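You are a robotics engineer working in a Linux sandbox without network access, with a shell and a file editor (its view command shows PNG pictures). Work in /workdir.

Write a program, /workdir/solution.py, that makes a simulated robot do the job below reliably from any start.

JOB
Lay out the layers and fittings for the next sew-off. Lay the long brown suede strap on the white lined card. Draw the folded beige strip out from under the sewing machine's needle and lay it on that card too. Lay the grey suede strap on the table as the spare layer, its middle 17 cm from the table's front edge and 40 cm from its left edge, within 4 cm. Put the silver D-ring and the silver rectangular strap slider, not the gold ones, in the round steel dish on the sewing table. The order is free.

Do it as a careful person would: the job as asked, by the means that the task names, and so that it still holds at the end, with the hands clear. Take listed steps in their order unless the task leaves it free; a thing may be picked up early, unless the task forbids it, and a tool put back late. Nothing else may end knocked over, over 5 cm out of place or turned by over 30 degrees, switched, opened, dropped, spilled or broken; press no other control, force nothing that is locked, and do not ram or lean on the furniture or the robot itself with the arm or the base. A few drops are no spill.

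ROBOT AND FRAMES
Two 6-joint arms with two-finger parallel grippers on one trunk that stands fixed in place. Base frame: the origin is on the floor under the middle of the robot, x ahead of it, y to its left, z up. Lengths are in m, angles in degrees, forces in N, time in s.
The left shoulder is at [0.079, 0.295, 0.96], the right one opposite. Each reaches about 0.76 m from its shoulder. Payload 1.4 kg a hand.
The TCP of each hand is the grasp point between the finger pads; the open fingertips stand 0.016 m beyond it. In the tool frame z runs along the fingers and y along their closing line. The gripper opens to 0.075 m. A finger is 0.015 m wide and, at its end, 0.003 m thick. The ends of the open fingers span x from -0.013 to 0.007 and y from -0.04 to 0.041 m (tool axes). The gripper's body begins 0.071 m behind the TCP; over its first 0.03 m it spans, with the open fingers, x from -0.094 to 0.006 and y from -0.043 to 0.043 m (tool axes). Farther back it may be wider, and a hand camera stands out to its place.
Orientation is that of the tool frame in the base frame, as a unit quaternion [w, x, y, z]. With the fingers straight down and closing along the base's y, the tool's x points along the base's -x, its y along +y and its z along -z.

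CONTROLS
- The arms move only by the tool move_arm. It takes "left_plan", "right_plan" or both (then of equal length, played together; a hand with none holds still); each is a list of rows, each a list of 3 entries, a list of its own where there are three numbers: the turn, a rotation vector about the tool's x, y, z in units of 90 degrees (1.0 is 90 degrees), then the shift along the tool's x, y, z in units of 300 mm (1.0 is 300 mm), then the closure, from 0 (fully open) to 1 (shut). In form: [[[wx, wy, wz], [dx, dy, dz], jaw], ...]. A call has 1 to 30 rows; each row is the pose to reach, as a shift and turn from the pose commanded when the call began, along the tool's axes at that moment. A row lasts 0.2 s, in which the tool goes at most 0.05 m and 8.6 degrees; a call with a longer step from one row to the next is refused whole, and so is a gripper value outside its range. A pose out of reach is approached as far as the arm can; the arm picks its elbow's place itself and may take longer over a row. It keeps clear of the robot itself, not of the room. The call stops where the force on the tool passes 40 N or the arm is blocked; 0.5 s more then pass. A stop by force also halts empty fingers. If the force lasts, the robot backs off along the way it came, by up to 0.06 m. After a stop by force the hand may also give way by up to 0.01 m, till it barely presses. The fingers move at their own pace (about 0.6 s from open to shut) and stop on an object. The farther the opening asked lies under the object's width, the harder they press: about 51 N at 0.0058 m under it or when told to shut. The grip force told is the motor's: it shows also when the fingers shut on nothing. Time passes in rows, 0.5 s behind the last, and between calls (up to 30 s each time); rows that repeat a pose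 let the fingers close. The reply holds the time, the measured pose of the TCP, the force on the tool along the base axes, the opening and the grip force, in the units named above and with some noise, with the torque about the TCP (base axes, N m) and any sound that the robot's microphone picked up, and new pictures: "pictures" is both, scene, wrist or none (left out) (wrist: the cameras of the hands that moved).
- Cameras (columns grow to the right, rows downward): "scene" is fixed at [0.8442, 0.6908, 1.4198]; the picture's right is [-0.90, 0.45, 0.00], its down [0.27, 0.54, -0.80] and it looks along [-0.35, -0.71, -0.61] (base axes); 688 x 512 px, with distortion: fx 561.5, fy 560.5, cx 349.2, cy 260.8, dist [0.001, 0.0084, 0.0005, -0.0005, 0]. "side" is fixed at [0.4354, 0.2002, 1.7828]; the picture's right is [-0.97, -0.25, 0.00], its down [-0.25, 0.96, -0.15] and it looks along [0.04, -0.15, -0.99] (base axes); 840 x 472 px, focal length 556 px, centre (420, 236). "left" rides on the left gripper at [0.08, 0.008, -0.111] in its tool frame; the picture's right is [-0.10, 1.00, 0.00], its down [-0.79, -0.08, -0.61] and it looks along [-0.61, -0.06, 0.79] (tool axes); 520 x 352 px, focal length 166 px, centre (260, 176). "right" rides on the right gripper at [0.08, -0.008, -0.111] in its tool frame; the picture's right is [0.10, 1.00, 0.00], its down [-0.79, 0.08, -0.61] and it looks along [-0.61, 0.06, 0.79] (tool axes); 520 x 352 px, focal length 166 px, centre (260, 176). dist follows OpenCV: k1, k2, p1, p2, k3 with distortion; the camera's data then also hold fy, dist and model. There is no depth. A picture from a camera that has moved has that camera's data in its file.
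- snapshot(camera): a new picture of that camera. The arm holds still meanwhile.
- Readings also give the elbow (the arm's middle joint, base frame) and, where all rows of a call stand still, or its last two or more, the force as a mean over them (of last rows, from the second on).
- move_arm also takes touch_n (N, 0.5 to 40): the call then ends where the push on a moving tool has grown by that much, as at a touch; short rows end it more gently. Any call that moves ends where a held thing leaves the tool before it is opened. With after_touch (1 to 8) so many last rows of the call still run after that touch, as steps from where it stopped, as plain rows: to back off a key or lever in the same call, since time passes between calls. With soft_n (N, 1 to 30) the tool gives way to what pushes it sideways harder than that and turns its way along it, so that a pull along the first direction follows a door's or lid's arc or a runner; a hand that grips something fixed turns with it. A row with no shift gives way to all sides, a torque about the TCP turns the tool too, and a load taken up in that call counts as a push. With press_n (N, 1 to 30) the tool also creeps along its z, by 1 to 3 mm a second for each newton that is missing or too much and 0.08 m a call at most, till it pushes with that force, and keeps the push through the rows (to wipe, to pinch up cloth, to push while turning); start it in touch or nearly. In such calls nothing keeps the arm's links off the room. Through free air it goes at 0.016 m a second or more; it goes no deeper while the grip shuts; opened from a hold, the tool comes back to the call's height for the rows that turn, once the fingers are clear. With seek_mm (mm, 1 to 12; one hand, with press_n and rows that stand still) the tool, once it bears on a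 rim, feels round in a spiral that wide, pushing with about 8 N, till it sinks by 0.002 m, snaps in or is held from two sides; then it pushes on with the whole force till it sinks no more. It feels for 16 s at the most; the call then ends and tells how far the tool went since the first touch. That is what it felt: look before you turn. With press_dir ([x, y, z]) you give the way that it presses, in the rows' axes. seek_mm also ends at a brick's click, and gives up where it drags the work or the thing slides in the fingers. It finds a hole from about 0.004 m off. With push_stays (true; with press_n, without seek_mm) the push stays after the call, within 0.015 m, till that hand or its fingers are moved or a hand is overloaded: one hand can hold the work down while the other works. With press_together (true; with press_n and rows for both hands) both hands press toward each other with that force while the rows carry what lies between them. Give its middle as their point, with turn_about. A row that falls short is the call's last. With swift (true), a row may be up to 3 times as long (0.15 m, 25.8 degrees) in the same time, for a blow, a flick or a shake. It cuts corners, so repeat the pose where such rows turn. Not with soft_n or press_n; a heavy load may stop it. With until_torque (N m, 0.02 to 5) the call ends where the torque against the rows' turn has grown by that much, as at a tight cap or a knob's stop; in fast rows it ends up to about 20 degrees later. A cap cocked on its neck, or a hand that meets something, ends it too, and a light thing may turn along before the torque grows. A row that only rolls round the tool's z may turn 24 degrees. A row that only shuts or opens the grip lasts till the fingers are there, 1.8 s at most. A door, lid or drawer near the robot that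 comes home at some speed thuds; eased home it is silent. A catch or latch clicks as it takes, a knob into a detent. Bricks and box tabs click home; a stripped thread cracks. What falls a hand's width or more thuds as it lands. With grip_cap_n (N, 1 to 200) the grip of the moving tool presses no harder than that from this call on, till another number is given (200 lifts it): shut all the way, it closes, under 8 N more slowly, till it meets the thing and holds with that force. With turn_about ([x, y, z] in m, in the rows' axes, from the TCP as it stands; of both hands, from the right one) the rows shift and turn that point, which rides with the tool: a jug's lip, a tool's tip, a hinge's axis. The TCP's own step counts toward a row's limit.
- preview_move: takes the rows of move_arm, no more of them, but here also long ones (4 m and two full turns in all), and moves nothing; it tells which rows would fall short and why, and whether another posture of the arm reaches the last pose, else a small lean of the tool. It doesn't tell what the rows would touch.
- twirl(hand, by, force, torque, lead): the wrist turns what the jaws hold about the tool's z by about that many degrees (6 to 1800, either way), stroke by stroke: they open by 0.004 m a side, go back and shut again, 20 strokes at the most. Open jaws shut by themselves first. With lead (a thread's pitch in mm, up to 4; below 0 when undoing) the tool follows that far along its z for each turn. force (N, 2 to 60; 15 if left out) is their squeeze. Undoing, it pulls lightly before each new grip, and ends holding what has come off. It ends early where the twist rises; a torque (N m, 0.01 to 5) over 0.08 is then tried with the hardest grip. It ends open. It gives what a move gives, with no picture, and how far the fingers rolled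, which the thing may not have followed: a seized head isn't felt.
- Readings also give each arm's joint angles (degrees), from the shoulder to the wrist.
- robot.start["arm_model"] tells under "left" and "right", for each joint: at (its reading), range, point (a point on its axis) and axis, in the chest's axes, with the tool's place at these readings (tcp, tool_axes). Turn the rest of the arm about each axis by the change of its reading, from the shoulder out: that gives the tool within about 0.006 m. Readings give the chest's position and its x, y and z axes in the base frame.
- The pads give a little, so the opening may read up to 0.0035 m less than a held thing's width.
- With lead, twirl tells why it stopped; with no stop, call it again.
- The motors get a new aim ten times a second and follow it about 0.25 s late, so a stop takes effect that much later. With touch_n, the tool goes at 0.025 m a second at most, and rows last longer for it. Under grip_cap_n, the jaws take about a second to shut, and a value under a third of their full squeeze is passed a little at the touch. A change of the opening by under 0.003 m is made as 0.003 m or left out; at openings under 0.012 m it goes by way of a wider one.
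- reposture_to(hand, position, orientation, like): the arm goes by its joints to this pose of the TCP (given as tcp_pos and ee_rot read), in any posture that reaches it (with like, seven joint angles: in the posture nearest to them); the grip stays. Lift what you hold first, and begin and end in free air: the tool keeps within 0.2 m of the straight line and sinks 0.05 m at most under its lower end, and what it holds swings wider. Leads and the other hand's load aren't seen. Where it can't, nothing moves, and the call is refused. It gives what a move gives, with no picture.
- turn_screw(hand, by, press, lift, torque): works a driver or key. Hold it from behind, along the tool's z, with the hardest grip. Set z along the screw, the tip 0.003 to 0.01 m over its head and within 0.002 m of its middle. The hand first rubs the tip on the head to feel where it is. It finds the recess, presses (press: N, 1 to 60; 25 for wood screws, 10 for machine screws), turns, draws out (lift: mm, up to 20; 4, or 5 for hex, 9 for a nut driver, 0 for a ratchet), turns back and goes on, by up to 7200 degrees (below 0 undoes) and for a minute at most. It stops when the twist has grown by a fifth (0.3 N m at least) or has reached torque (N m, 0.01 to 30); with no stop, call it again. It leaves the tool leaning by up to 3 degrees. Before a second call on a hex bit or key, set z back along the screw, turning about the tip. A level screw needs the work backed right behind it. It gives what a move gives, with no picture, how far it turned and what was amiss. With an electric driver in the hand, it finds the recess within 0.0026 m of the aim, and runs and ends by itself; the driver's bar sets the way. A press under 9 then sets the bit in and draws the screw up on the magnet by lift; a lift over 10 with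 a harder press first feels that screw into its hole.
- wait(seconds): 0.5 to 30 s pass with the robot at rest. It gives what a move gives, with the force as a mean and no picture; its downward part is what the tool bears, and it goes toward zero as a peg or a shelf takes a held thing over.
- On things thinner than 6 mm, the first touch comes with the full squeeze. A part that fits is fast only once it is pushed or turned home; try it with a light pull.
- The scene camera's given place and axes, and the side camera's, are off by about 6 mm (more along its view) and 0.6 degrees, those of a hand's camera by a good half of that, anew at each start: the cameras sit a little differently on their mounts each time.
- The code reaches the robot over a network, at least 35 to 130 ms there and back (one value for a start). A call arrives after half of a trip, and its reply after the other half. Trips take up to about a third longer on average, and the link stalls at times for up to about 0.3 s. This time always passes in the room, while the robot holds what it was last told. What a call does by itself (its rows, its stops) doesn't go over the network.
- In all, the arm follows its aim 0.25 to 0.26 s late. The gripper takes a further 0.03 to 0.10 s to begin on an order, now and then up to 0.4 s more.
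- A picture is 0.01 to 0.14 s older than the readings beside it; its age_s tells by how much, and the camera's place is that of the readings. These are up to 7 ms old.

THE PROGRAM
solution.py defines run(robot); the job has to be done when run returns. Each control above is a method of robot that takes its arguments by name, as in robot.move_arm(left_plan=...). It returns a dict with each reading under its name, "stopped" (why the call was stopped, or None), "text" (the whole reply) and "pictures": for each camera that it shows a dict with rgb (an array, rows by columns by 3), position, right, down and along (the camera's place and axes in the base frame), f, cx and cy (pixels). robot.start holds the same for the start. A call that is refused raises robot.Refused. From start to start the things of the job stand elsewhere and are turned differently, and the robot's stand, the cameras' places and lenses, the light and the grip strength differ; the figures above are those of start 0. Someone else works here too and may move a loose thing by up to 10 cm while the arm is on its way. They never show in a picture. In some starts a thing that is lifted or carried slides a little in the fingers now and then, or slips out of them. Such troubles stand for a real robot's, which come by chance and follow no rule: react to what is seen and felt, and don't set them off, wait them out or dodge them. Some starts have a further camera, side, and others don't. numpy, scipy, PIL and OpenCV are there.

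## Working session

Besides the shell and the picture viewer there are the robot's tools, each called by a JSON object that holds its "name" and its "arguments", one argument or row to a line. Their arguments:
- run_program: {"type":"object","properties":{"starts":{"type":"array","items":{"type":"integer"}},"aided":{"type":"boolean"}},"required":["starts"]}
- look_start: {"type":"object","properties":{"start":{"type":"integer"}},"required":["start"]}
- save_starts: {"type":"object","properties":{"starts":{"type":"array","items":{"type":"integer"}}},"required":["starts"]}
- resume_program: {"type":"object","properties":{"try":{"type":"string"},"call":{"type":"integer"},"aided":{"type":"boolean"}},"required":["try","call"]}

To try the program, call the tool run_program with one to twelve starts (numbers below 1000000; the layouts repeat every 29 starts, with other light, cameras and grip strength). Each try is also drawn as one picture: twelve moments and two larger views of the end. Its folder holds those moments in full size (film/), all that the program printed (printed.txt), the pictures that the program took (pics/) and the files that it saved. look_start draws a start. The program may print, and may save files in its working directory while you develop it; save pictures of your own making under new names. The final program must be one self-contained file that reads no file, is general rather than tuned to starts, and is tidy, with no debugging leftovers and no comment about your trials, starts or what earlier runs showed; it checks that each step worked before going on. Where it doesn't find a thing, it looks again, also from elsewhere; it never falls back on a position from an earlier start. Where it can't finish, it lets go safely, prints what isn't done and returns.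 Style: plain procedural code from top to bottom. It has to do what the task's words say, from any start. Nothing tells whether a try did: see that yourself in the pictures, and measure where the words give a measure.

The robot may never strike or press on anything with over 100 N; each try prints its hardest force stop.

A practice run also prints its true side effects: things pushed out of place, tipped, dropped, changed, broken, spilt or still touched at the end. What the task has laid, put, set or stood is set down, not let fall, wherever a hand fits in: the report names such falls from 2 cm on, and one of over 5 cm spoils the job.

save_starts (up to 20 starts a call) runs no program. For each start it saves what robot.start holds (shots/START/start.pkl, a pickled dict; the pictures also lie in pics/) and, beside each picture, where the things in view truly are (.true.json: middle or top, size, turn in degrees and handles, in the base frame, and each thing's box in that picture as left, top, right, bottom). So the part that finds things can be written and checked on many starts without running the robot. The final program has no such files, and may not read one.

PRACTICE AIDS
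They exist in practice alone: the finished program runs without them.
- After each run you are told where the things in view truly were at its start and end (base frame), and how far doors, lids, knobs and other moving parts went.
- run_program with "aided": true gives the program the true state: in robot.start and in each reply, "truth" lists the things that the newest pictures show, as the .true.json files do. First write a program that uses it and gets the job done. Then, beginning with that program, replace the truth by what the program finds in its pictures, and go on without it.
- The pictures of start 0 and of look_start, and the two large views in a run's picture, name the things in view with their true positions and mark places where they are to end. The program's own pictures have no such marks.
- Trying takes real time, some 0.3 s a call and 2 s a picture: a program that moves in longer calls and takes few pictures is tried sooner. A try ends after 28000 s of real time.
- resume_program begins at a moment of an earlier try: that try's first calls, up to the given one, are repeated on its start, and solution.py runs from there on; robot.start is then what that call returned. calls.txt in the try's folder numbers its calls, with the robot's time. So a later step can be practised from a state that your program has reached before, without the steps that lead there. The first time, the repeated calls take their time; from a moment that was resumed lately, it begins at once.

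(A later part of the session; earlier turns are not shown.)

```bash
cd /workdir/dev && cat p2_see.py
```

```text
# ---------------------------------------------------------------- pictures

def log_colours(rgb):
    logs = np.log(cv2.GaussianBlur(rgb.astype(np.float32), (0, 0), 0.5) + 4)
    bright = logs[..., :2].mean(-1)
    return np.stack([bright, logs[..., 2] - bright, logs[..., 0] - logs[..., 1]], -1)


def develop(world, name, shot):
    """A distortion-free picture, with its colours told relative to the table top's."""
    rgb = np.asarray(shot["rgb"])
    if shot.get("dist") is not None:
        lens = np.array([[shot["f"], 0, shot["cx"] - 0.5], [0, shot.get("fy", shot["f"]), shot["cy"] - 0.5], [0, 0, 1]])
        plain = lens.copy()
        plain[1, 1] = shot["f"]
        maps = cv2.initUndistortRectifyMap(lens, np.array(shot["dist"], float), None, plain, rgb.shape[1::-1], cv2.CV_32FC1)
        rgb = cv2.remap(rgb, *maps, cv2.INTER_LINEAR, borderMode=cv2.BORDER_REPLICATE)
    picture = {"name": name, "f": shot["f"], "centre": np.array([shot["cx"], shot["cy"]]) - 0.5,
               "position": np.array(shot["position"]), "colours": log_colours(rgb),
               "axes": np.column_stack([shot["right"], shot["down"], shot["along"]])}
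    if name in HANDS:
        tcp, tool = read_pose(world, name)
        picture.update(position=(picture["position"] - tcp) @ tool, axes=tool.T @ picture["axes"], joints=joints_of(world, name))
    picture["free"] = free_pixels(world, picture)
    sample = cv2.blur(picture["colours"], (4, 4))[::4, ::4].reshape(-1, 3)
    weight = np.exp(3 * np.minimum(sample[:, 0], np.percentile(sample[:, 0], 90)))
    weight *= picture["free"][::4, ::4].ravel()
    if TABLE in world:
        rows, columns = np.mgrid[:rgb.shape[0]:4, :rgb.shape[1]:4]
        spots = on_plane(camera_of(world, picture), np.c_[columns.ravel(), rows.ravel()], TABLE_Z)
        weight *= 0.02 + (inside_table(world[TABLE], spots) > 0.02) * (to_local(world[TABLE], spots)[:, 0] < 0.3)
    counts, blues, reds = np.histogram2d(sample[:, 1], sample[:, 2], (60, 60), ((-1.2, -0.2), (-0.15, 0.45)), weights=weight)
    blue, red = np.unravel_index(cv2.GaussianBlur(counts, (0, 0), 1.5).argmax(), counts.shape)
    near = (np.abs(sample[:, 1] - blues[blue]) < 0.06) & (np.abs(sample[:, 2] - reds[red]) < 0.04)
    picture["colours"] -= np.average(sample, 0, weights=weight * near + 1e-9).astype(np.float32)
    return picture


def joints_of(world, hand):
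    return np.radians(world["reading"][hand + "_joint angles"])[JOINTS]


def read_pose(world, hand):
    w, x, y, z = world["reading"][hand + "_ee_rot"]
    return np.array(world["reading"][hand + "_tcp_pos"]), Rotation.from_quat([x, y, z, w]).as_matrix()


def free_pixels(world, picture):
    """0 where the robot itself stands in the picture, else 1."""
    camera, free = camera_of(world, picture), np.ones(picture["colours"].shape[:2], np.uint8)
    for hand in HANDS:
        (centres,), radii = body_spheres(world["arms"][hand], joints_of(world, hand), world["reading"][hand + "_finger_gap"])
        for (x, y), depth, radius in zip(project(camera, centres), (centres - camera["position"]) @ camera["axes"][:, 2], radii):
            if depth > 1.5 * radius:
                cv2.circle(free, (int(x), int(y)), int(5 + camera["f"] * radius / depth), 0, -1)
    grid = np.stack(np.meshgrid([-1, 1], np.linspace(-1, 1, 15), [-1, 1]), -1).reshape(-1, 3)
    corners = project(camera, SHELF[0] + grid * (SHELF[1] + 0.01))
    corners = corners[corners[:, 0] > -5000].astype(np.int32)
    if len(corners):
        cv2.fillConvexPoly(free, cv2.convexHull(corners), 0)
    return free


def camera_of(world, picture):
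    """Where the picture's camera truly stood, as far as its errors are known."""
    if picture["name"] in HANDS:
        arm = world["arms"][picture["name"]]
        (tcp,), (rotation,) = forward(arm, picture["joints"])[:2]
        position = tcp + rotation @ (picture["position"] + arm["mount error"])
    else:
        error = world["camera errors"][picture["name"]]
        rotation, position = turn(error[:3]), picture["position"] + error[3:]
    return {"position": position, "axes": rotation @ picture["axes"], "f": picture["f"], "centre": picture["centre"]}


def project(camera, points):
    local = (points - camera["position"]) @ camera["axes"]
    ahead = local[..., 2:] > 0.01
    return np.where(ahead, camera["f"] * local[..., :2] / np.where(ahead, local[..., 2:], 1) + camera["centre"], -1e4)


def on_plane(camera, pixels, z):
    rays = at_height((pixels - camera["centre"]) / camera["f"], 1.0) @ camera["axes"].T
    length = (z - camera["position"][2]) / np.minimum(rays[..., 2], -1e-3)
    return camera["position"] + rays * length[..., None]


def sample_at(picture, pixels):
    """The colours at a grid of pixels, and whether each lies in the picture and clear of the robot."""
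    pixels = np.clip(pixels, -1e4, 1e4).astype(np.float32)
    colours = cv2.remap(picture["colours"], pixels, None, cv2.INTER_LINEAR, borderMode=cv2.BORDER_REPLICATE)
    return colours, cv2.remap(picture["free"], pixels, None, cv2.INTER_NEAREST) > 0


def top_view(world, picture, frame, low, high, step, z):
    """The picture laid onto a level plane: columns run along the frame's x, rows along its y."""
    camera = camera_of(world, picture)
    local = np.stack(np.meshgrid(np.arange(low[0], high[0], step), np.arange(low[1], high[1], step)), -1)
    points = at_height(to_base(frame, local), z)
    colours, seen = sample_at(picture, project(camera, points))
    seen &= pixel_size(camera, points) < 0.012
    return {"colours": colours, "shaded": colours, "seen": seen, "points": points, "step": step, "yaw": frame[2], "camera": camera}


def pixel_size(camera, points):
    """The length of level ground that one pixel covers at these points."""
    rays = points - camera["position"]
    depth = np.maximum(rays @ camera["axes"][:, 2], 1e-3)
    return depth / camera["f"] * np.sqrt(np.linalg.norm(rays, axis=-1) / np.abs(rays[..., 2]))


def smooth(image, sigma):
    """A wide Gaussian blur, done at a smaller size."""
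    small = cv2.resize(image, None, fx=min(1, 3 / sigma), fy=min(1, 3 / sigma), interpolation=cv2.INTER_AREA)
    return cv2.resize(cv2.GaussianBlur(small, (0, 0), min(sigma, 3)), image.shape[1::-1])


def table_view(world, picture, near, reach, step, z):
    """A top view round a spot, or of the table's front half, with shading and shadows taken out."""
    table = world[TABLE]
    middle = (0.22, -0.64) if near is None else to_local(table, near)
    half = np.array((0.26, 0.66) if near is None else (reach, reach))
    view = top_view(world, picture, table, middle - half, middle + half, step, z)
    colours, shade = view["colours"], 0
    view["seen"] &= inside_table(table, view["points"]) > -0.8 * (z - TABLE_Z)
    for low, high in (((-0.7, -0.15, -0.04), (0.3, 0.07, 0.05)), ((-0.15, -0.05, -0.025), (0.2, 0.04, 0.025))):
        bare = view["seen"] & ((cv2.blur(colours - shade, (3, 3)) > low) & (cv2.blur(colours - shade, (3, 3)) < high)).all(-1)
        weight = bare.astype(np.float32)
        shade = smooth(colours * weight[..., None], 0.025 / step) / (smooth(weight, 0.025 / step)[..., None] + 0.005)
    view["colours"] = colours - shade
    return view


# ---------------------------------------------------------------- finding things

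def is_bare(colours):
    return ((colours > (-0.5, -0.12, -0.06)) & (colours < (0.4, 0.1, 0.06))).all(-1)


def best_fit(view, evidence, shape, reach, period, last=None):
    """Slide and turn a shape over the evidence; gives the best place, or the last if nearly as good, and its score."""
    size = int(reach / view["step"])
    grid = np.stack(np.meshgrid(*[np.arange(-size, size + 1) * view["step"]] * 2), -1)
    padded = np.pad(evidence.astype(np.float32), size)
    angles, corner = np.arange(0, period, 12 * DEG), np.zeros(2, int)
    for _ in range(2):
        scores = np.array([cv2.matchTemplate(padded, shape(to_local(np.array([0, 0, a]), grid)).astype(np.float32), cv2.TM_CCORR)
                           for a in angles])
        best, *cell = np.unravel_index(scores.argmax(), scores.shape)
        place = np.append(view["points"][tuple(corner + cell)][:2], angles[best] + view["yaw"])
        corner = np.maximum(np.array(cell) - 6, 0)
        padded = padded[corner[0]:cell[0] + 7 + 2 * size, corner[1]:cell[1] + 7 + 2 * size]
        angles = angles[best] + np.arange(-9, 9.1, 1.5) * DEG
    if last is not None and (shape(to_local(last, view["points"])) * evidence).sum() > scores.max() - 0.12:
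        place = last
    return place, float(scores.max())


def colour_evidence(view, name):
    """1 where the view has the thing's colour, -1 on bare table, 0 where something else hides both."""
    colours = cv2.GaussianBlur(view["shaded" if name == STRIP else "colours"], (0, 0), 0.002 / view["step"])
    if name == STRIP:
        pink = colours[..., 2] + 0.3 * colours[..., 1]
        return np.clip(pink / 0.012 - 1.6, -1, 1) * (pink < 0.11) * (colours[..., 0] > -0.9) * (colours[..., 1] < 0.08) * view["seen"]
    colours, wanted = colours @ SHADOW_PROOF, COLOUR[name] @ SHADOW_PROOF
    share = colours @ wanted / (wanted @ wanted)
    apart = np.linalg.norm(colours - np.clip(share, 0, 1.1)[..., None] * wanted, axis=-1)
    return np.clip(4 * share - 2, -1, 1) * (apart < 0.1 + 0.2 * np.linalg.norm(wanted)) * view["seen"]


def find_sheet(world, picture, name, near=None):
    """The card or a layer: a rectangle of its own colour, in part hidden by the layers that may lie on it."""
    view = table_view(world, picture, near, 0.2, 0.003 if near is None else 0.002, TABLE_Z + TOP[name])
    view["seen"] &= ~behind_dish(world, view)
    evidence, half = colour_evidence(view, name), np.array(SIZE[name]) / 2
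    if name == STRIP:
        evidence = evidence * ~on_offcuts(world, view)
    own, covered = evidence > 0.5, np.zeros(evidence.shape, bool)
    for cover in COVERS.get(name, ()):
        if near is not None and cover in world:
            covered |= ~own & (colour_evidence(view, cover) > 0) & (footprint_distance(world, cover, view["points"]) < 0.04)

    def shape(local):
        distance = box_distance(local, half)
        return np.clip(0.5 - distance / view["step"], 0, 1) * view["step"] ** 2 / (4 * half.prod())

    place, score = best_fit(view, np.where(covered, 0.05, evidence), shape, 0.085, np.pi, world.get(name) if name == CARD else None)
    local = to_local(place, view["points"])
    distance = box_distance(local, half)
    inner, lane = distance < 0, own & (box_distance(local, half * [2, 1]) < 0)
    if not (own & inner).any():
        return {"place": place, "score": 0.0}
    if name == STRIP:  # its end curls up, so it looks longer than it is
        place[:2] = to_base(place, (local[lane][:, 0].mean(), 0))
    score = (score + 0.45 * covered[inner].mean()) / max(view["seen"][inner].mean(), 0.6)
    score -= own[(distance > 0.008) & (distance < 0.02)].mean()
    return {"place": place, "score": float(min(score, 0.25 + 5 * own[inner].mean()))}


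def behind_dish(world, view):
    """Where the dish stands in a view, or hides what is behind it."""
    if DISH not in world:
        return np.zeros(view["seen"].shape, bool)
    rays = view["camera"]["position"] - view["points"]
    rim = view["points"] + rays * (TABLE_Z + DISH_HEIGHT - view["points"][..., 2:]) / rays[..., 2:]
    return np.minimum(footprint_distance(world, DISH, rim), footprint_distance(world, DISH, view["points"]) + 0.015) < 0


def find_offcuts(world, pictures):
    """The spots of the table on which other beige suede lies."""
    views = [table_view(world, picture, None, 0, 0.004, TABLE_Z + TOP[BROWN]) for picture in pictures]
    evidence = sum(colour_evidence(view, STRIP) / pixel_size(view["camera"], view["points"]) ** 2 for view in views)
    return views[0]["points"][cv2.medianBlur((evidence > 0).astype(np.uint8), 3) > 0][:, :2]


def on_offcuts(world, view):
    return KDTree(np.vstack([world["offcuts"], (0, 0)])).query(view["points"][..., :2], distance_upper_bound=0.01)[0] < 0.01


def find_strip_end(world, pictures):
    """The strip's near end: beige at the height of the machine's bed in all the pictures, with the olive bed round it."""
    table, step, suede, around, total = world[TABLE], 0.002, 0, 0, 0.05
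    for picture in pictures:
        view = top_view(world, picture, table, (0.2, -1.3), (0.6, -0.2), step, BED_Z + 0.009)
        rays = view["camera"]["position"] - view["points"]
        back, left = np.moveaxis(rays[..., :2] @ axes_of(table).T, -1, 0)
        past_head = back < np.maximum(0.15 * rays[..., 2], 0.9 * left)
        weight = view["seen"] * past_head * np.minimum(1, 0.002 / pixel_size(view["camera"], view["points"])) ** 2
        beige = np.maximum(colour_evidence(view, STRIP), 0) * np.clip(5 * view["colours"][..., 0] + 2.2, 0, 1)
        olive = np.clip(-10 * cv2.blur(view["colours"], (3, 3))[..., 1] - 0.5, 0.3, 1)
        suede, around, total = suede + weight * beige, around + weight * (1 - beige) * olive, total + weight
    x, y = np.meshgrid(*[np.arange(-0.07, 0.0701, step)] * 2)
    lane = np.abs(y) < SIZE[STRIP][1] / 2
    inner, ahead = lane & (x >= 0) & (x < 0.04), lane & (x < -0.01)
    outer = (x > -0.018) & (x < 0.03) & (np.abs(y) < 0.04) & ~inner
    shares = [cv2.filter2D(image / total, -1, mask / mask.sum()) for image, mask in ((suede, inner), (around, outer), (suede, ahead))]
    scores = shares[0] * shares[1] * (1 - shares[2]) ** 2
    cell = np.unravel_index(scores.argmax(), scores.shape)
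    end = view["points"][cell][:2] - 0.003 * axes_of(table)[0]  # the fold's round end lies in its own shade
    return {"place": np.append(end, table[2]), "score": scores[cell]}


def find_dish(world, picture, near=None):
    """The dish: a disc of bare steel at the height of its rim."""
    view = table_view(world, picture, near, 0.25, 0.003, TABLE_Z + DISH_HEIGHT)
    bright, blue, red = np.moveaxis(cv2.GaussianBlur(view["colours"], (0, 0), 1.0), -1, 0)
    steel = (blue > 0.09) & (red < 0.05) & (bright > -1.3)
    bare = (blue < 0.06) & (bright > -0.6)
    evidence = (steel * 1.0 - bare) * view["seen"]

    def shape(local):
        radius = np.linalg.norm(local, axis=-1)
        disc, rim = radius < DISH_RADIUS - 0.002, (radius > DISH_RADIUS + 0.003) & (radius < DISH_RADIUS + 0.02)
        return 0.7 * disc / disc.sum() - 0.3 * rim / rim.sum()

    place, score = best_fit(view, evidence, shape, 0.1, 0.1, world.get(DISH) if near is not None else None)
    return {"place": place, "score": score}


def wire_distance(name, local):
    """Distance from the middle line of a fitting's wire."""
    x, y = local[..., 0], local[..., 1]
    if name == SLIDER:
        frame = np.abs(box_distance(local, np.array([0.0122, 0.0097])) - 0.004)
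        return np.minimum(frame, np.hypot(x, np.maximum(np.abs(y) - 0.0137, 0)))
    bow = np.hypot(x, np.maximum(y + 0.003, 0)) - 0.0138
    return np.abs(np.maximum(bow, -0.0107 - y))


def fit_wire(view, evidence, name):
    """The place where a fitting's wire suits a small view best, and the correlation there."""
    blur = float(np.hypot(0.0014, 0.7 * pixel_size(view["camera"], view["points"].mean((0, 1)))))

    def shape(local):
        wire, disc = np.exp(-0.5 * (wire_distance(name, local) / blur) ** 2), np.linalg.norm(local, axis=-1) < 0.025
        wire = (wire - wire[disc].mean()) * disc
        return wire / np.linalg.norm(wire)

    place, score = best_fit(view, evidence, shape, 0.025, 2 * np.pi if name == RING else np.pi)
    patch = evidence[np.linalg.norm(to_local(place, view["points"]), axis=-1) < 0.025]
    return {"place": place, "score": float(score / (np.linalg.norm(patch - patch.mean()) + 0.3))}


def find_fittings(world, picture, near=None):
    """The best silver D-ring and the best silver slider on the table, by name. Gold is told by being much yellower."""
    view = table_view(world, picture, near, 0.14, 0.001, TABLE_Z + TOP[RING])
    levels = np.clip(view["colours"] * 100 + 160, 0, 255).astype(np.uint8)
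    apart = (levels - cv2.medianBlur(levels, 21).astype(np.float32)) / 100
    evidence = np.minimum(np.abs(apart[..., 0]) + 1.5 * np.maximum(apart[..., 1], 0), 0.5) * view["seen"]
    radius = np.hypot(*np.meshgrid(*[np.arange(-28, 29) * 0.001] * 2))
    hoop, around = (radius > 0.009) & (radius < 0.019), (radius > 0.022) & (radius < 0.028)
    promise = cv2.filter2D(evidence, -1, hoop / hoop.sum()) - cv2.filter2D(evidence, -1, around / around.sum())
    bare = view["seen"] & is_bare(cv2.blur(view["colours"], (5, 5)))
    promise[cv2.filter2D(bare.astype(np.float32), -1, around / around.sum()) < 0.45] = 0
    promise[pixel_size(view["camera"], view["points"]) > 0.0025] = 0
    found = {}
    for _ in range(6):
        row, column = np.unravel_index(promise.argmax(), promise.shape)
        if promise[row, column] < 0.005:
            break
        cv2.circle(promise, (int(column), int(row)), 22, 0, -1)
        window = np.s_[max(row - 32, 0):row + 33, max(column - 32, 0):column + 33]
        fits = {name: fit_wire(dict(view, points=view["points"][window]), evidence[window], name) for name in FITTINGS}
        name = max(fits, key=lambda key: fits[key]["score"])
        wire = wire_distance(name, to_local(fits[name]["place"], view["points"][window])) < 0.003
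        say("CAND", name, fits[name], view["colours"][window][wire].mean(0), pixel_size(view["camera"], view["points"][row, column])) if "cands" in world else 0
        bright, blue, _ = view["colours"][window][wire].mean(0)
        if bright > -0.8 and blue > -0.05 and (name not in found or fits[name]["score"] > found[name]["score"]):
            found[name] = fits[name]
    return found


def find_in_dish(world, picture, name):
    """A fitting on the dish's shiny floor, apart from the other fitting: thin lines, be they bright or dark."""
    view = table_view(world, picture, world[DISH], 0.08, 0.001, TABLE_Z + DISH_FLOOR + TOP[name])
    bright, disc = view["colours"][..., 0].copy(), cv2.getStructuringElement(cv2.MORPH_ELLIPSE, (7, 7))
    lines = cv2.morphologyEx(bright, cv2.MORPH_CLOSE, disc) - cv2.morphologyEx(bright, cv2.MORPH_OPEN, disc)
    floor = view["seen"] & (footprint_distance(world, DISH, view["points"]) < -0.016)
    other = FITTINGS[name == RING]
    if other in world:
        floor &= footprint_distance(world, other, view["points"]) > 0.003
    return fit_wire(view, np.minimum(lines, 0.4) * floor, name)
```

```bash
cd /workdir/dev && cat p3_cal.py p4_move.py
```

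```text
# ---------------------------------------------------------------- the table, and the errors of arms and cameras

def find_table(world, pictures):
    """The table's rough place: the rectangle of its size that holds most of its colour and least floor."""
    step, best = 0.01, (-np.inf, None)
    cells = tuple(int(side / step) for side in TABLE_SIZE)
    for yaw in np.arange(-80, 81, 2.5) * DEG:
        evidence = 0
        for picture in pictures:
            view = top_view(world, picture, np.array([0, 0, yaw]), (-0.1, -1.5), (1.6, 1.5), step, TABLE_Z)
            sharpness = np.minimum(1, 0.003 / pixel_size(view["camera"], view["points"]))
            floor = (view["colours"][..., 0] < -0.3) & (view["colours"][..., 1] > 0.1)
            evidence = evidence + (is_bare(view["colours"]) - 0.6 * floor - 0.02) * view["seen"] * sharpness
        sums = cv2.boxFilter(evidence, -1, cells, anchor=(0, cells[1] - 1), normalize=False, borderType=cv2.BORDER_CONSTANT)
        cell = np.unravel_index(sums[:, :80].argmax(), sums[:, :80].shape)
        if sums[cell] > best[0]:
            best = sums[cell], np.append(view["points"][cell][:2], yaw)
    return best[1]


def outline(name):
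    """Spots along a sheet's edges, or the table's front and left edge, and the inward normals there."""
    if name == TABLE:
        corners, spacing = np.array([[0.6, 0], [0, 0], [0, -1.2]]), 0.025
    else:
        corners, spacing = np.array(SIZE[name]) / 2 * [[1, 1], [-1, 1], [-1, -1], [1, -1], [1, 1]], 0.008
    spots, normals = [], []
    for start, end in zip(corners, corners[1:]):
        length = np.linalg.norm(end - start)
        along = (end - start) / length
        for distance in np.arange(0.8 * spacing, length - spacing / 2, spacing):
            spots.append(start + distance * along)
            normals.append([-along[1], along[0]])
    return np.array(spots), np.array(normals)


def sight_edges(world, picture, name, place, search):
    """The pixels at which a thing's edges show, within so many pixels of where they are expected."""
    camera, (spots, normals) = camera_of(world, picture), outline(name)
    pixels, inner, beside = (project(camera, at_height(to_base(place, spots + nudge), TABLE_Z + TOP[name]))
                             for nudge in (0, 0.001 * normals, 0.001 * normals[:, ::-1]))
    across = (beside - pixels)[:, ::-1] * [1, -1]
    across *= (np.sign((across * (inner - pixels)).sum(1)) / (np.linalg.norm(across, axis=1) + 1e-9))[:, None]
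    offsets = np.arange(-search - 2, search + 2.1, 0.5)
    colours, seen = sample_at(picture, pixels[:, None] + offsets[:, None] * across[:, None])
    wanted = COLOUR[name] * COLOUR_WEIGHT
    step = (colours[:, 8:] - colours[:, :-8]) * COLOUR_WEIGHT / np.linalg.norm(wanted)
    share = step @ wanted / np.linalg.norm(wanted)
    good = seen[:, 8:] & seen[:, :-8] & (share > 0.45) & (np.linalg.norm(step, axis=-1) < 1.2 * share)
    good &= is_bare(colours[:, 8:]) if name == TABLE else is_bare(colours[:, :-8]) & (share < 1.6)
    slope = (colours[:, 5:-3] - colours[:, 3:-5]) * COLOUR_WEIGHT @ wanted * good
    peak = np.clip(slope.argmax(1), 1, slope.shape[1] - 2)
    before, top, after = (slope[np.arange(len(peak)), peak + k] for k in (-1, 0, 1))
    offset = offsets[4 + peak] + np.clip(0.25 * (before - after) / np.minimum(before - 2 * top + after, -1e-9), -0.25, 0.25)
    found = (before > 0) & (top > 0) & (after > 0)
    return {"name": name, "spots": spots[found], "across": across[found], "pixels": (pixels + offset[:, None] * across)[found]}


def adjust(world, pictures, sightings, tolerance):
    """Fit the errors of arms and cameras, and the places of table and sheets, to the sighted edges."""
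    unknowns = [(world[name], np.array([1.0, 1.0, 3.0])) for name in (TABLE, CARD, BROWN, GREY) if name in world]
    free = 3 * len(unknowns)
    for arm in world["arms"].values():
        unknowns += [(arm["joint error"], np.full(6, 0.05)), (arm["shift"], np.full(3, 0.025))]
    unknowns += [(error, np.repeat([0.01, 0.008], 3)) for error in world["camera errors"].values()]
    spread = np.concatenate([scale for _, scale in unknowns])

    def misses(values):
        for (target, _), part in zip(unknowns, np.split(values, np.cumsum([len(scale) for _, scale in unknowns]))):
            target[:] = part
        parts = []
        for picture, edges in zip(pictures, sightings):
            camera = camera_of(world, picture)
            for edge in edges:
                points = at_height(to_base(world[edge["name"]], edge["spots"]), TABLE_Z + TOP[edge["name"]])
                parts.append(((project(camera, points) - edge["pixels"]) * edge["across"]).sum(1))
        return np.concatenate(parts)

    values = np.concatenate([target for target, _ in unknowns])
    prior = np.diag(1 / spread ** 2)
    for scale in tolerance * np.array([4, 2, 1, 1]):
        miss = misses(values)
        jacobian = np.array([misses(values + nudge) - miss for nudge in 1e-6 * np.eye(len(values))]) / 1e-6
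        weight = 0.15 / (1 + (miss / scale) ** 2)
        pull = prior[:, free:] @ values[free:]
        values = values - np.linalg.solve(jacobian * weight @ jacobian.T + prior, jacobian @ (weight * miss) + pull)
    misses(values)
    say("miss", np.median(np.abs(misses(values))).round(2)) if tolerance < 1 else 0


def measure_mount(arm, pictures):
    """How far the hand camera sits from its given place, from where the open fingertips show."""
    brightest = np.max([np.exp(picture["colours"][..., 0]) for picture in pictures], 0)
    camera = dict(pictures[0])
    rows, targets = [0.2 * np.eye(3)], [np.zeros(3)]
    for corner in TIP_CORNERS:
        low = project(camera, corner).astype(int) - 14
        window = cv2.resize(brightest[low[1]:low[1] + 29, low[0]:low[0] + 29], None, fx=4, fy=4, interpolation=cv2.INTER_CUBIC)
        _, labels = cv2.connectedComponents((window < 0.55 * np.median(window[:20])).astype(np.uint8))
        row, column = np.nonzero(labels == labels[-1, window[-1].argmin()])
        if row.min() > 4:
            pixel = low + (np.array([column[row < row.min() + 6].mean(), row.min()]) + 0.5) / 4 - 0.5
            ray = camera["axes"] @ np.append((pixel - camera["centre"]) / camera["f"], 1)
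            rows.append(np.eye(3) - np.outer(ray, ray) / (ray @ ray))
            targets.append(rows[-1] @ (corner - camera["position"]))
    arm["mount error"] = np.linalg.lstsq(np.vstack(rows), np.concatenate(targets), rcond=None)[0]


def note_best(world, name, finds, within):
    """Note the place on which most of these finds of a thing agree, from the best of them."""
    finds = [found for found in finds if found]

    def support(found):
        return found["score"] + sum(other["score"] - 0.4 for other in finds if np.linalg.norm(other["place"][:2] - found["place"][:2]) < within)

    if finds:
        world[name] = max(finds, key=support)["place"].copy()


def calibrate(world, pictures):
    """Learn the errors of arms and cameras from pictures of the table's edges, the card and the straps."""
    for hand in HANDS:
        measure_mount(world["arms"][hand], [picture for picture in pictures if picture["name"] == hand])
    found = [{name: find_sheet(world, picture, name) for name in (CARD, BROWN, GREY)} for picture in pictures]
    for name in (CARD, BROWN, GREY):
        note_best(world, name, [finds[name] for finds in found if finds[name]["score"] > LEAST_SCORE[name]], 0.05)
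    sightings = []
    for picture, finds in zip(pictures, found):
        sightings.append([sight_edges(world, picture, TABLE, world[TABLE], 22)])
        for name, find in finds.items():
            if find["score"] > 0.4 and np.linalg.norm(find["place"][:2] - world[name][:2]) < 0.09:
                place = np.append(find["place"][:2], world[name][2] + wrap(find["place"][2] - world[name][2], np.pi))
                sightings[-1].append(sight_edges(world, picture, name, place, 6))
    adjust(world, pictures, sightings, 3.0)
    for search in (7, 3):
        sightings = [[sight_edges(world, picture, name, world[name], search) for name in (TABLE, CARD, BROWN, GREY) if name in world]
                     for picture in pictures]
        adjust(world, pictures, sightings, search / 5)


# ---------------------------------------------------------------- planning poses and paths

def room_around(world, centres, radii):
    """The least distance of each pose's balls from the table, the shelf, the dish and the machine."""
    eased = centres + 0.015 * UP * (radii < 0.016)[:, None]
    distances = [np.maximum(eased[..., 2] - TABLE_Z, -inside_table(world[TABLE], centres)),
                 box_distance(centres - SHELF[0], SHELF[1])]
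    if DISH in world:
        radius = np.linalg.norm(centres[..., :2] - world[DISH][:2], axis=-1)
        distances.append(np.hypot(radius - DISH_RADIUS + 0.002, np.maximum(centres[..., 2] - TABLE_Z - DISH_HEIGHT, 0)))
    if MACHINE in world:
        local = at_height(to_local(world[MACHINE], centres), 0)
        for (low, high), heights in zip(MACHINE_BOXES, (eased, centres, centres, centres)):
            distances.append(box_distance(local + heights * UP - (low + high) / 2, (high - low) / 2))
    else:
        distances.append(np.maximum(0.3 - to_local(world[TABLE], centres)[..., 0], centres[..., 2] - 1.15))
    return (np.min(distances, 0) - radii).min(-1)


def pose_costs(world, hand, tips, tools, gap=FULL_GAP, margin=0.013):
    """How awkward each pose is: near the joints' limits or near something; infinite if it can't be taken."""
    arm = world["arms"][hand]
    joints, reached = inverse(arm, tips, tools)
    centres, radii = body_spheres(arm, joints, gap)
    own = np.linalg.norm(centres[:, :-14, None] - centres[:, None, -6:], axis=-1) - radii[:-14, None] - radii[-6:]
    room = np.minimum(room_around(world, centres, radii), own.min((1, 2)))
    slack = np.minimum(joints - arm["range"][:, 0], arm["range"][:, 1] - joints) - np.radians([0, 0, 15, 0, 10, 0])
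    costs = 100 * np.maximum(margin - room, 0) + np.maximum(1 - slack / (15 * DEG), 0).sum(1)
    return np.where(reached & (room > 0.003), costs, np.inf)


def grid_of(*values):
    return [axis.ravel() for axis in np.meshgrid(*values, indexing="ij")]


def plan_look(world, hand, spot, distance, heading, tilt):
    """Cost and pose for seeing a spot ahead of the fingertips, as near to this heading and tilt as can be."""
    swings, tilts = grid_of(np.arange(-120, 121, 15) * DEG, np.arange(-20, 51, 10) * DEG)
    tools = hand_axes(heading + swings, tilts)
    tips = spot - tools @ (CAMERA + distance * np.array([-0.29, 0, 0.957]) - TIP)
    costs = pose_costs(world, hand, tips, tools, margin=0.035) + np.abs(swings) + 2 * np.abs(tilts - tilt)
    best = costs.argmin()
    return costs[best], tips[best], tools[best]


def plan_path(world, hand, goal, height):
    """Rows of joints on the way to the goal: straight and at this height, but bent up and back round what is in the way."""
    arm, start, share = world["arms"][hand], joints_of(world, hand), np.linspace(0, 1, 41)[:, None]
    joints = start + share * (goal - start)
    tcps, tools = forward(arm, joints)[:2]
    swept, foot = tcps + tools @ TIP, arm["point"][0, :2]
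    tips = swept[0] + share * (swept[-1] - swept[0])
    radius = np.linalg.norm(tips[:, :2] - foot, axis=1, keepdims=True)
    tips[:, :2] = foot + (tips[:, :2] - foot) * np.maximum(1, min(radius[0, 0], radius[-1, 0], 0.33) / radius)
    tips[:, 2] = np.maximum(tips[:, 2], TABLE_Z + height)
    centres, radii = body_spheres(arm, joints, gap_of(world, hand), world["load"])
    margin = np.minimum(0.016, np.min(room_around(world, centres[[0, -1]], radii) - 0.001 + 0.1 * np.c_[share, 1 - share], 1))
    amounts, detours = np.arange(0, 0.2, 0.005), []
    for way in (UP, np.append(-axes_of(world[TABLE])[0], 0.7)):
        clear = room_around(world, centres + (tips - swept)[:, None] + amounts[:, None, None, None] * way, radii) > margin
        needed = (amounts[clear.argmax(0)] - np.maximum(np.linalg.norm(tips[:, None] - tips, axis=-1) - 0.015, 0)).max(1)
        if clear.any(0).all():
            detours.append(needed[:, None] * way)
    if not detours:
        raise RuntimeError("there is no clear path for the %s hand" % hand)
    detour = min(detours, key=lambda shifts: np.abs(shifts * [2, 2, 1]).max())
    say("  detour", detour[np.abs(detour).sum(1).argmax()].round(3)) if np.abs(detour).max() > 0.04 else 0
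    return np.vstack([start, inverse(arm, tips + detour, tools, joints)[0], goal])


# ---------------------------------------------------------------- moving

def tip_pose(arm, joints):
    """Where the fingertips truly are at these joint readings, and the tool's axes."""
    (tcp,), (tool,) = forward(arm, joints)[:2]
    return tcp + tool @ TIP, tool


def pose_of(world, hand):
    return tip_pose(world["arms"][hand], joints_of(world, hand))


def send(world, hand, rows, **options):
    """Play rows on one hand; tells whether it got through all of them."""
    reading = world["reading"] = world["robot"].move_arm(**{hand + "_plan": rows}, **options)
    fell_short = "out of reach" in reading["text"]
    if fell_short or reading["stopped"]:
        say("SHORT", [line for line in reading["text"].split("\n") if "out of reach" in line])
        world["command"][hand] = read_pose(world, hand)
    if reading["stopped"]:
        raise RuntimeError("the %s hand was stopped (%s)" % (hand, reading["stopped"]))
    return not fell_short


def follow(world, hand, tcps, tools, step):
    """Lead the arm's command through these read poses, easing in and out, by so much a row at most.

    Tells whether it got through.
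    """
    tcps, tools = np.vstack([world["command"][hand][0], *tcps]), np.array([world["command"][hand][1], *tools])
    turns = np.linalg.norm(turn_vector(tools[1:] @ tools[:-1].transpose(0, 2, 1)), axis=1)
    lengths = np.maximum(np.linalg.norm(np.diff(tcps, axis=0), axis=1) / step, turns / min(8 * DEG, 6 * step))
    progress = np.append(0, np.cumsum(lengths + 1e-6))
    stops = np.linspace(0, progress[-1], int(np.ceil(progress[-1] / 19)) + 1)
    for first, last in zip(stops, stops[1:]):
        phases = np.linspace(0, np.pi, int(np.ceil((last - first) * np.pi / 2)) + 1)[1:]
        marks = np.minimum(first + (last - first) * (1 - np.cos(phases)) / 2, last)
        places = np.transpose([np.interp(marks, progress, column) for column in tcps.T])
        axes = Slerp(progress, Rotation.from_matrix(tools))(marks).as_matrix()
        tcp, tool = world["command"][hand]
        spins, shifts = turn_vector(tool.T @ axes) / (90 * DEG), (places - tcp) @ tool / 0.3
        if not send(world, hand, [[spin, shift, world["jaw"][hand]] for spin, shift in zip(spins.tolist(), shifts.tolist())]):
            return False
        world["command"][hand] = places[-1], axes[-1]
    return True


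def joints_for(world, hand, tip, tool):
    (joints,), _ = inverse(world["arms"][hand], tip, tool)
    if np.linalg.norm(tip_pose(world["arms"][hand], joints)[0] - tip) > 0.01:
        raise RuntimeError("the %s hand can't reach its pose" % hand)
    return joints


def slide(world, hand, tip, tool, step=0.015):
    """Command a straight move to a pose, which ends any pressing."""
    follow(world, hand, *forward(world["arms"][hand], joints_for(world, hand, tip, tool), False)[:2], step)


def nudge(world, hand, tip, tool):
    """Add to the command what the soft joints fall short of a pose by."""
    joints = [joints_of(world, hand), joints_for(world, hand, tip, tool)]
    (tcp, wanted_tcp), (axes, wanted_axes) = forward(world["arms"][hand], joints, False)[:2]
    command = world["command"][hand]
    follow(world, hand, [command[0] + wanted_tcp - tcp], [wanted_axes @ axes.T @ command[1]], 0.015)


def settle(world, hand, tip, tool, within):
    for _ in range(4):
        now, axes = pose_of(world, hand)
        if np.linalg.norm(tip - now) < within and np.linalg.norm(turn_vector(tool @ axes.T)) < 8 * within:
            return
        nudge(world, hand, tip, tool)
    if np.linalg.norm(tip - pose_of(world, hand)[0]) > within + 0.01:
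        raise RuntimeError("the %s hand doesn't get to its pose" % hand)


def go_to(world, hand, joints, height, step):
    for _ in range(3):
        if follow(world, hand, *forward(world["arms"][hand], plan_path(world, hand, joints, height), False)[:2], step):
            return


def travel(world, hand, tip, tool, height=0.06, within=0.02):
    """Go to a pose by a clear path, with the other arm out of the way."""
    other, joints = HANDS[hand == "left"], joints_for(world, hand, tip, tool)
    if not world["parked"][other]:
        park(world, other)
    world["parked"][hand] = False
    go_to(world, hand, joints, height, 0.025 if world["load"] else 0.045)
    settle(world, hand, *tip_pose(world["arms"][hand], joints), within)


def park(world, hand):
    """Fold the arm away to its own side, well above the table."""
    go_to(world, hand, PARKED, 0.06, 0.048)
    world["parked"][hand] = True


def park_both(world):
    for hand in HANDS:
        if not world["parked"][hand]:
            attempt(park, world, hand)


def set_gap(world, hand, gap, squeeze=FULL_SQUEEZE):
    """Open or shut the fingers."""
    jaw = float(np.clip(1 - gap / FULL_GAP, 0, 1))
    if jaw != world["jaw"][hand]:
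        world["jaw"][hand] = jaw
        send(world, hand, [[[0, 0, 0], [0, 0, 0], jaw]] * 2, grip_cap_n=squeeze)


def gap_of(world, hand):
    return world["reading"][hand + "_finger_gap"]


def touch_down(world, hand, tip, tool, leeway):
    """Sink to a pose in small steps till the hand stops following, at most so far below the pose."""
    stalls, height = 0, pose_of(world, hand)[0][2] - tip[2]
    while height > -leeway and stalls < (1 if height < 0.002 else 2 if height < 0.008 else 6):
        nudge(world, hand, tip + (height - 0.005) * UP, tool)
        before, height = height, pose_of(world, hand)[0][2] - tip[2]
        stalls = stalls + 1 if before - height < 0.0012 else 0
    say("touch", (pose_of(world, hand)[0] - tip).round(4), stalls)
    return height


def ease_up(world, hand, tool, rise):
    """Stop pressing, and make sure that the hand has risen this little."""
    tip = pose_of(world, hand)[0] + rise * UP
    slide(world, hand, tip, tool)
    for _ in range(4):
        if pose_of(world, hand)[0][2] < tip[2] - 0.002:
            nudge(world, hand, tip, tool)


def back_off(world, hand, distance):
    """Draw the hand back along its fingers, or straight up where the arm can't do that."""
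    tip, tool = pose_of(world, hand)
    for away in (tip - distance * tool[:, 2], tip + distance * UP, tip + distance / 3 * UP):
        if np.isfinite(pose_costs(world, hand, away[None], tool[None], gap_of(world, hand))[0]):
            return slide(world, hand, away, tool)


def wait(world, seconds):
    world["reading"] = world["robot"].wait(seconds=seconds)


def take_picture(world, camera):
    """A new picture; a hand is first given time to stop swinging."""
    if camera in HANDS:
        wait(world, 1.0)
    return develop(world, camera, world["robot"].snapshot(camera=camera)["pictures"][camera])
```

```bash
cd /workdir/dev && cat p5_plan.py devwrap.py build.sh resume.py x4.py
```

```text
# ---------------------------------------------------------------- choosing how to pinch and where to lay

def things_besides(world, name):
    return [other for other in SIZE if other != name and other in world]


def free_room(world, name, middles, yaw):
    """How far a thing would lie from other things and from the table's edge, with its middle at each spot."""
    grid = np.stack(np.meshgrid(np.linspace(-0.5, 0.5, 9), [-0.5, 0, 0.5]), -1).reshape(-1, 1, 2)
    points = middles + to_base(np.array([0, 0, yaw]), grid * SIZE[name])
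    distances = [footprint_distance(world, other, points) for other in things_besides(world, name)]
    return np.min([inside_table(world[TABLE], points), *distances], (0, 1))


def goal_of(world, name, aside=0.0):
    """Where a thing is to lie: its place, the height there, and how much its direction matters.

    The strip and the brown strap lie side by side along the card, or further apart by the given distance.
    """
    table = world[TABLE]
    if name in FITTINGS:
        place = np.append(world[DISH][:2] + (0.022 if name == RING else -0.022) * axes_of(table)[1], 0)
        return {"place": place, "z": TABLE_Z + DISH_FLOOR, "aligned": 0}
    if name == GREY:
        shifts = np.transpose(grid_of(*[np.arange(-3, 4) * 0.006] * 2))
        middles = to_base(table, SPARE_SPOT + shifts)
        merits = np.minimum(free_room(world, GREY, middles, table[2]), 0.012) - 0.5 * np.linalg.norm(shifts, axis=1)
        return {"place": np.append(middles[merits.argmax()], table[2]), "z": TABLE_Z, "aligned": 1}
    other = to_local(world[CARD], world.get(STRIP if name == BROWN else BROWN, table))[1]
    across = -np.copysign(np.clip(0.036 - abs(other), 0.016, 0.02) + aside, other)
    return {"place": np.append(to_base(world[CARD], (0, across)), world[CARD][2]), "z": TABLE_Z + TOP[CARD], "aligned": 4}


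def choice(choices, costs):
    return {key: values[costs.argmin()] for key, values in dict(choices, cost=costs).items()}


def pinch_choices(world, hand, name):
    """Ways to pinch a thing that lies on the table: a fitting by its sides, a layer across its width."""
    place, fitting = world[name], name in FITTINGS
    if fitting:
        turns, skews, offsets, tilts = grid_of(np.arange(4) * 90 * DEG, np.arange(-30, 31, 15) * DEG, [0.0], TILTS)
    else:
        turns, skews, offsets, tilts = grid_of([0, np.pi], np.arange(-15, 16, 15) * DEG, np.arange(-2, 3) * 0.02, TILTS)
    tools = hand_axes(place[2] + turns + skews, tilts)
    tips = at_height(to_base(place, np.c_[offsets, 0 * offsets]), TABLE_Z)
    widths = np.abs(np.c_[np.sin(turns + skews), np.cos(turns + skews)]) @ (SIZE[name] if fitting else (0.015, SIZE[name][1]))
    gaps = np.minimum(widths + 0.022, FULL_GAP)
    costs = pose_costs(world, hand, tips, tools, gaps.mean()) + 2.5 * np.abs(skews) + 20 * np.abs(offsets) + 2 * (tilts - 5 * DEG) ** 2
    swept = tips[:, :2] + (np.linspace(-0.5, 0.5, 9)[:, None] * (gaps + 0.006))[..., None] * tools[:, :2, 1]
    costs += 100 * np.maximum(0.008 - inside_table(world[TABLE], swept).min(0), 0)
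    for other in things_besides(world, name):
        if other != DISH:
            costs += np.clip(0.016 - footprint_distance(world, other, swept).min(0), 0, 0.02) * (60 if other == CARD else 150)
    return {"cost": costs, "tip": tips, "tool": tools, "tilt": tilts, "gap": gaps, "offset": offsets * np.cos(turns)}


def path_of(world, step):
    """The hand's shifts from where it pinches the strip in this step."""
    return [np.append(-drawn * axes_of(world[MACHINE])[0], lifted) for drawn, lifted in step["path"]]


def bed_choices(world, hand, step):
    """Ways to pinch the strip on the machine's bed, with the hand tilted so far that it clears the machine's head."""
    skews, tilts, depths = grid_of(np.arange(-40, 41, 5) * DEG, step["tilt"] + np.arange(-10, 17, 2) * DEG, step["depths"])
    tips = at_height(to_base(world["strip end"], np.c_[depths, 0 * depths]), BED_Z + 0.005)
    tools = hand_axes(world[MACHINE][2] + skews, tilts)
    costs = 2.5 * np.abs(skews) + 100 * (depths.max() - depths) + 2 * np.abs(tilts - step["tilt"])
    costs += pose_costs(world, hand, tips, tools, 0.062)
    costs += 0.3 * sum(pose_costs(world, hand, tips + shift, tools, 0.04) for shift in path_of(world, step))
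    return {"cost": costs, "tip": tips, "tool": tools, "tilt": tilts, "gap": 0.062 + 0 * tilts, "offset": depths - SIZE[STRIP][0] / 2}


def lay_choices(world, hand, goal, offset):
    """Ways to lay a thing that is held so far ahead of its middle."""
    turns, tilts, leans = grid_of(np.arange(0, 360, 10) * DEG, TILTS, np.array([-12, 0, 12]) * DEG)
    headings = goal["place"][2] + turns
    tools = hand_axes(headings, tilts, leans)
    tips = at_height(goal["place"][:2] + offset * np.c_[np.cos(headings), np.sin(headings)], goal["z"])
    costs = pose_costs(world, hand, tips, tools, 0.03) + 4 * np.abs(leans) + goal["aligned"] * np.abs(np.sin(turns))
    return {"cost": costs, "tip": tips, "tool": tools, "tilt": tilts, "heading": headings}


def plan_lay(world, hand, goal, pinch):
    """The best way to lay what this pinch holds, keeping it as level as it lay."""
    lays = lay_choices(world, hand, goal, pinch["offset"])
    swings = np.linalg.norm(turn_vector(lays["tool"] @ pose_of(world, hand)[1].T), axis=1)
    return choice(lays, lays["cost"] + 3 * np.abs(lays["tilt"] - pinch["tilt"]) + 0.1 * swings)


def plan_pinch(world, name, hands=HANDS, step=None):
    """The best hand and pinch, on the table or for a step on the machine's bed.

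    One that can't go on to the thing's goal is taken only for want of another.
    """
    plans = []
    for hand in hands:
        pinches = bed_choices(world, hand, step) if step else pinch_choices(world, hand, name)
        lays = lay_choices(world, hand, goal_of(world, name), -0.02 if step else 0.0)
        tipped = (step is not DRAW) * np.abs(lays["tilt"] - pinches["tilt"][:, None])
        plans.append(dict(choice(pinches, pinches["cost"] + np.minimum((lays["cost"] + 3 * tipped).min(1), 8)), hand=hand))
    pinch = min(plans, key=lambda plan: plan["cost"] + 0.2 * world["parked"][plan["hand"]])
    say("pinch", name, pinch["hand"], "cost %.1f tilt %d offset %.3f" % (pinch["cost"], pinch["tilt"] / DEG, pinch["offset"]))
    if not np.isfinite(pinch["cost"]):
        raise RuntimeError("no hand can get at the %s" % name)
    return pinch


def plan_stopover(world, hand, name, pinch):
    """A way to lay a held thing on a free spot of the table, as near to both arms as can be."""
    middles = to_base(world[TABLE], np.transpose(grid_of(np.arange(0.06, 0.21, 0.02), np.arange(-1.3, -0.1, 0.03))))
    middles = middles[free_room(world, name, middles, world[TABLE][2]) > 0.025]
    far = np.max([np.linalg.norm(middles - arm["point"][0, :2], axis=1) for arm in world["arms"].values()], 0)
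    for middle in middles[far.argsort()[::3]]:
        lay = plan_lay(world, hand, {"place": np.append(middle, world[TABLE][2]), "z": TABLE_Z, "aligned": 4}, pinch)
        if lay["cost"] < 3:
            return lay
    raise RuntimeError("there is no free spot for the %s" % name)




# ======== development only
import pickle, time, traceback
DEV = {"log": [], "t0": time.time()}
np.set_printoptions(suppress=True, linewidth=200, precision=4)
def say(*a):
    print(len(DEV["log"]), *a, file=open("say.txt", "a"))
class _Spy:
    def __init__(self, robot):
        self._r = robot; self.start = robot.start; self.Refused = robot.Refused
        DEV["log"].append(("start", {}, robot.start, None))
    def __getattr__(self, name):
        def call(**k):
            r = getattr(self._r, name)(**k)
            w = DEV.get("world", {})
            snap = pickle.loads(pickle.dumps({a: b for a, b in w.items() if a not in ("robot", "reading", "pictures")})) if name == "snapshot" or r.get("stopped") else None
            DEV["log"].append((name, k, r, snap))
            if r.get("stopped") and "as much as was asked" not in r["stopped"]: say("STOP", r["stopped"][:200])
            return r
        return call
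_run = run
_print = print
def print(*a, **k):
    _print(*a, **k)
    if "file" not in k: say("PRINT", *a)
def run(robot):
    try:
        _run(_Spy(robot))
    except Exception:
        say(traceback.format_exc()); _print(traceback.format_exc()[-400:])
    finally:
        say("cpu", round(time.process_time()), "real", round(time.time() - DEV["t0"]))
        pickle.dump(DEV["log"], open("log.pkl", "wb"))
#!/bin/bash
cd /workdir/dev
cat p1_base.py p2_see.py p3_cal.py p4_move.py p5_plan.py p6_job.py "$@" devwrap.py > ../solution.py
python3 -m py_compile ../solution.py


def resumed(robot, run, call):
    """dev: the world as it was at a snapshot call of an earlier try"""
    import pickle, glob
    L = pickle.load(open(glob.glob("/workdir/runs/" + run + "*")[0] + "/log.pkl", "rb"))
    world = L[call][3]; world["robot"] = robot; DEV["world"] = world
    world["reading"] = [l[2] for l in L[:call] if "left_tcp_pos" in l[2]][-1]
    return world
def tell(world, *cams):
    for c in cams:
        r = world["robot"].snapshot(camera=c)
    for t in r.get("truth", []):
        if t["name"] in ("folded suede strip",): say("TRUTH", t["centre"], "corners", t["corners"], "top", t["top_z"], "tip", pose_of(world, world.get("h", "right"))[0], gap_of(world, world.get("h", "right")))
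def run(robot):
    world = resumed(robot, "014_start104", 167)
    world["strip end"] = world[MACHINE] = np.array([0.7378, -0.0489, -0.002])
    pinch = plan_pinch(world, STRIP)
    hand, poses = pinch["hand"], draw_path(world, pinch["tip"], pinch["heading"], pinch["tilt"])
    travel(world, hand, *poses[2], 0.09, 0.006)
    set_gap(world, hand, pinch["gap"])
    slide(world, hand, pinch["tip"] + 0.014 * UP, pinch["tool"], 0.012)
    settle(world, hand, pinch["tip"] + 0.014 * UP, pinch["tool"], 0.004)
    touch_down(world, hand, pinch["tip"], pinch["tool"], 0.009)
    def st(t): say(t, gap_of(world, hand), world["reading"][hand + "_finger_force"])
    set_gap(world, hand, 0.028, 6); st("grip")
    for pose in poses[1:]:
        slide(world, hand, *pose, 0.008); st("draw")
    tell(world, hand, "scene")
    world["load"] = [np.append(TIP, 0.01)]; world["pinch"] = pinch
    lay = plan_lay(world, hand, goal_of(world, STRIP), pinch)
    hover(world, STRIP, lay); st("hover")
    for k in range(3):
        wait(world, 1.0); st("wait")
    tell(world, hand, "scene")
    for g in (0.028, 0.024, 0.020, 0.015):
        set_gap(world, hand, g, 30); wait(world, 1.0); st(g); wait(world, 0.5); st(g)
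        tell(world, hand)
```

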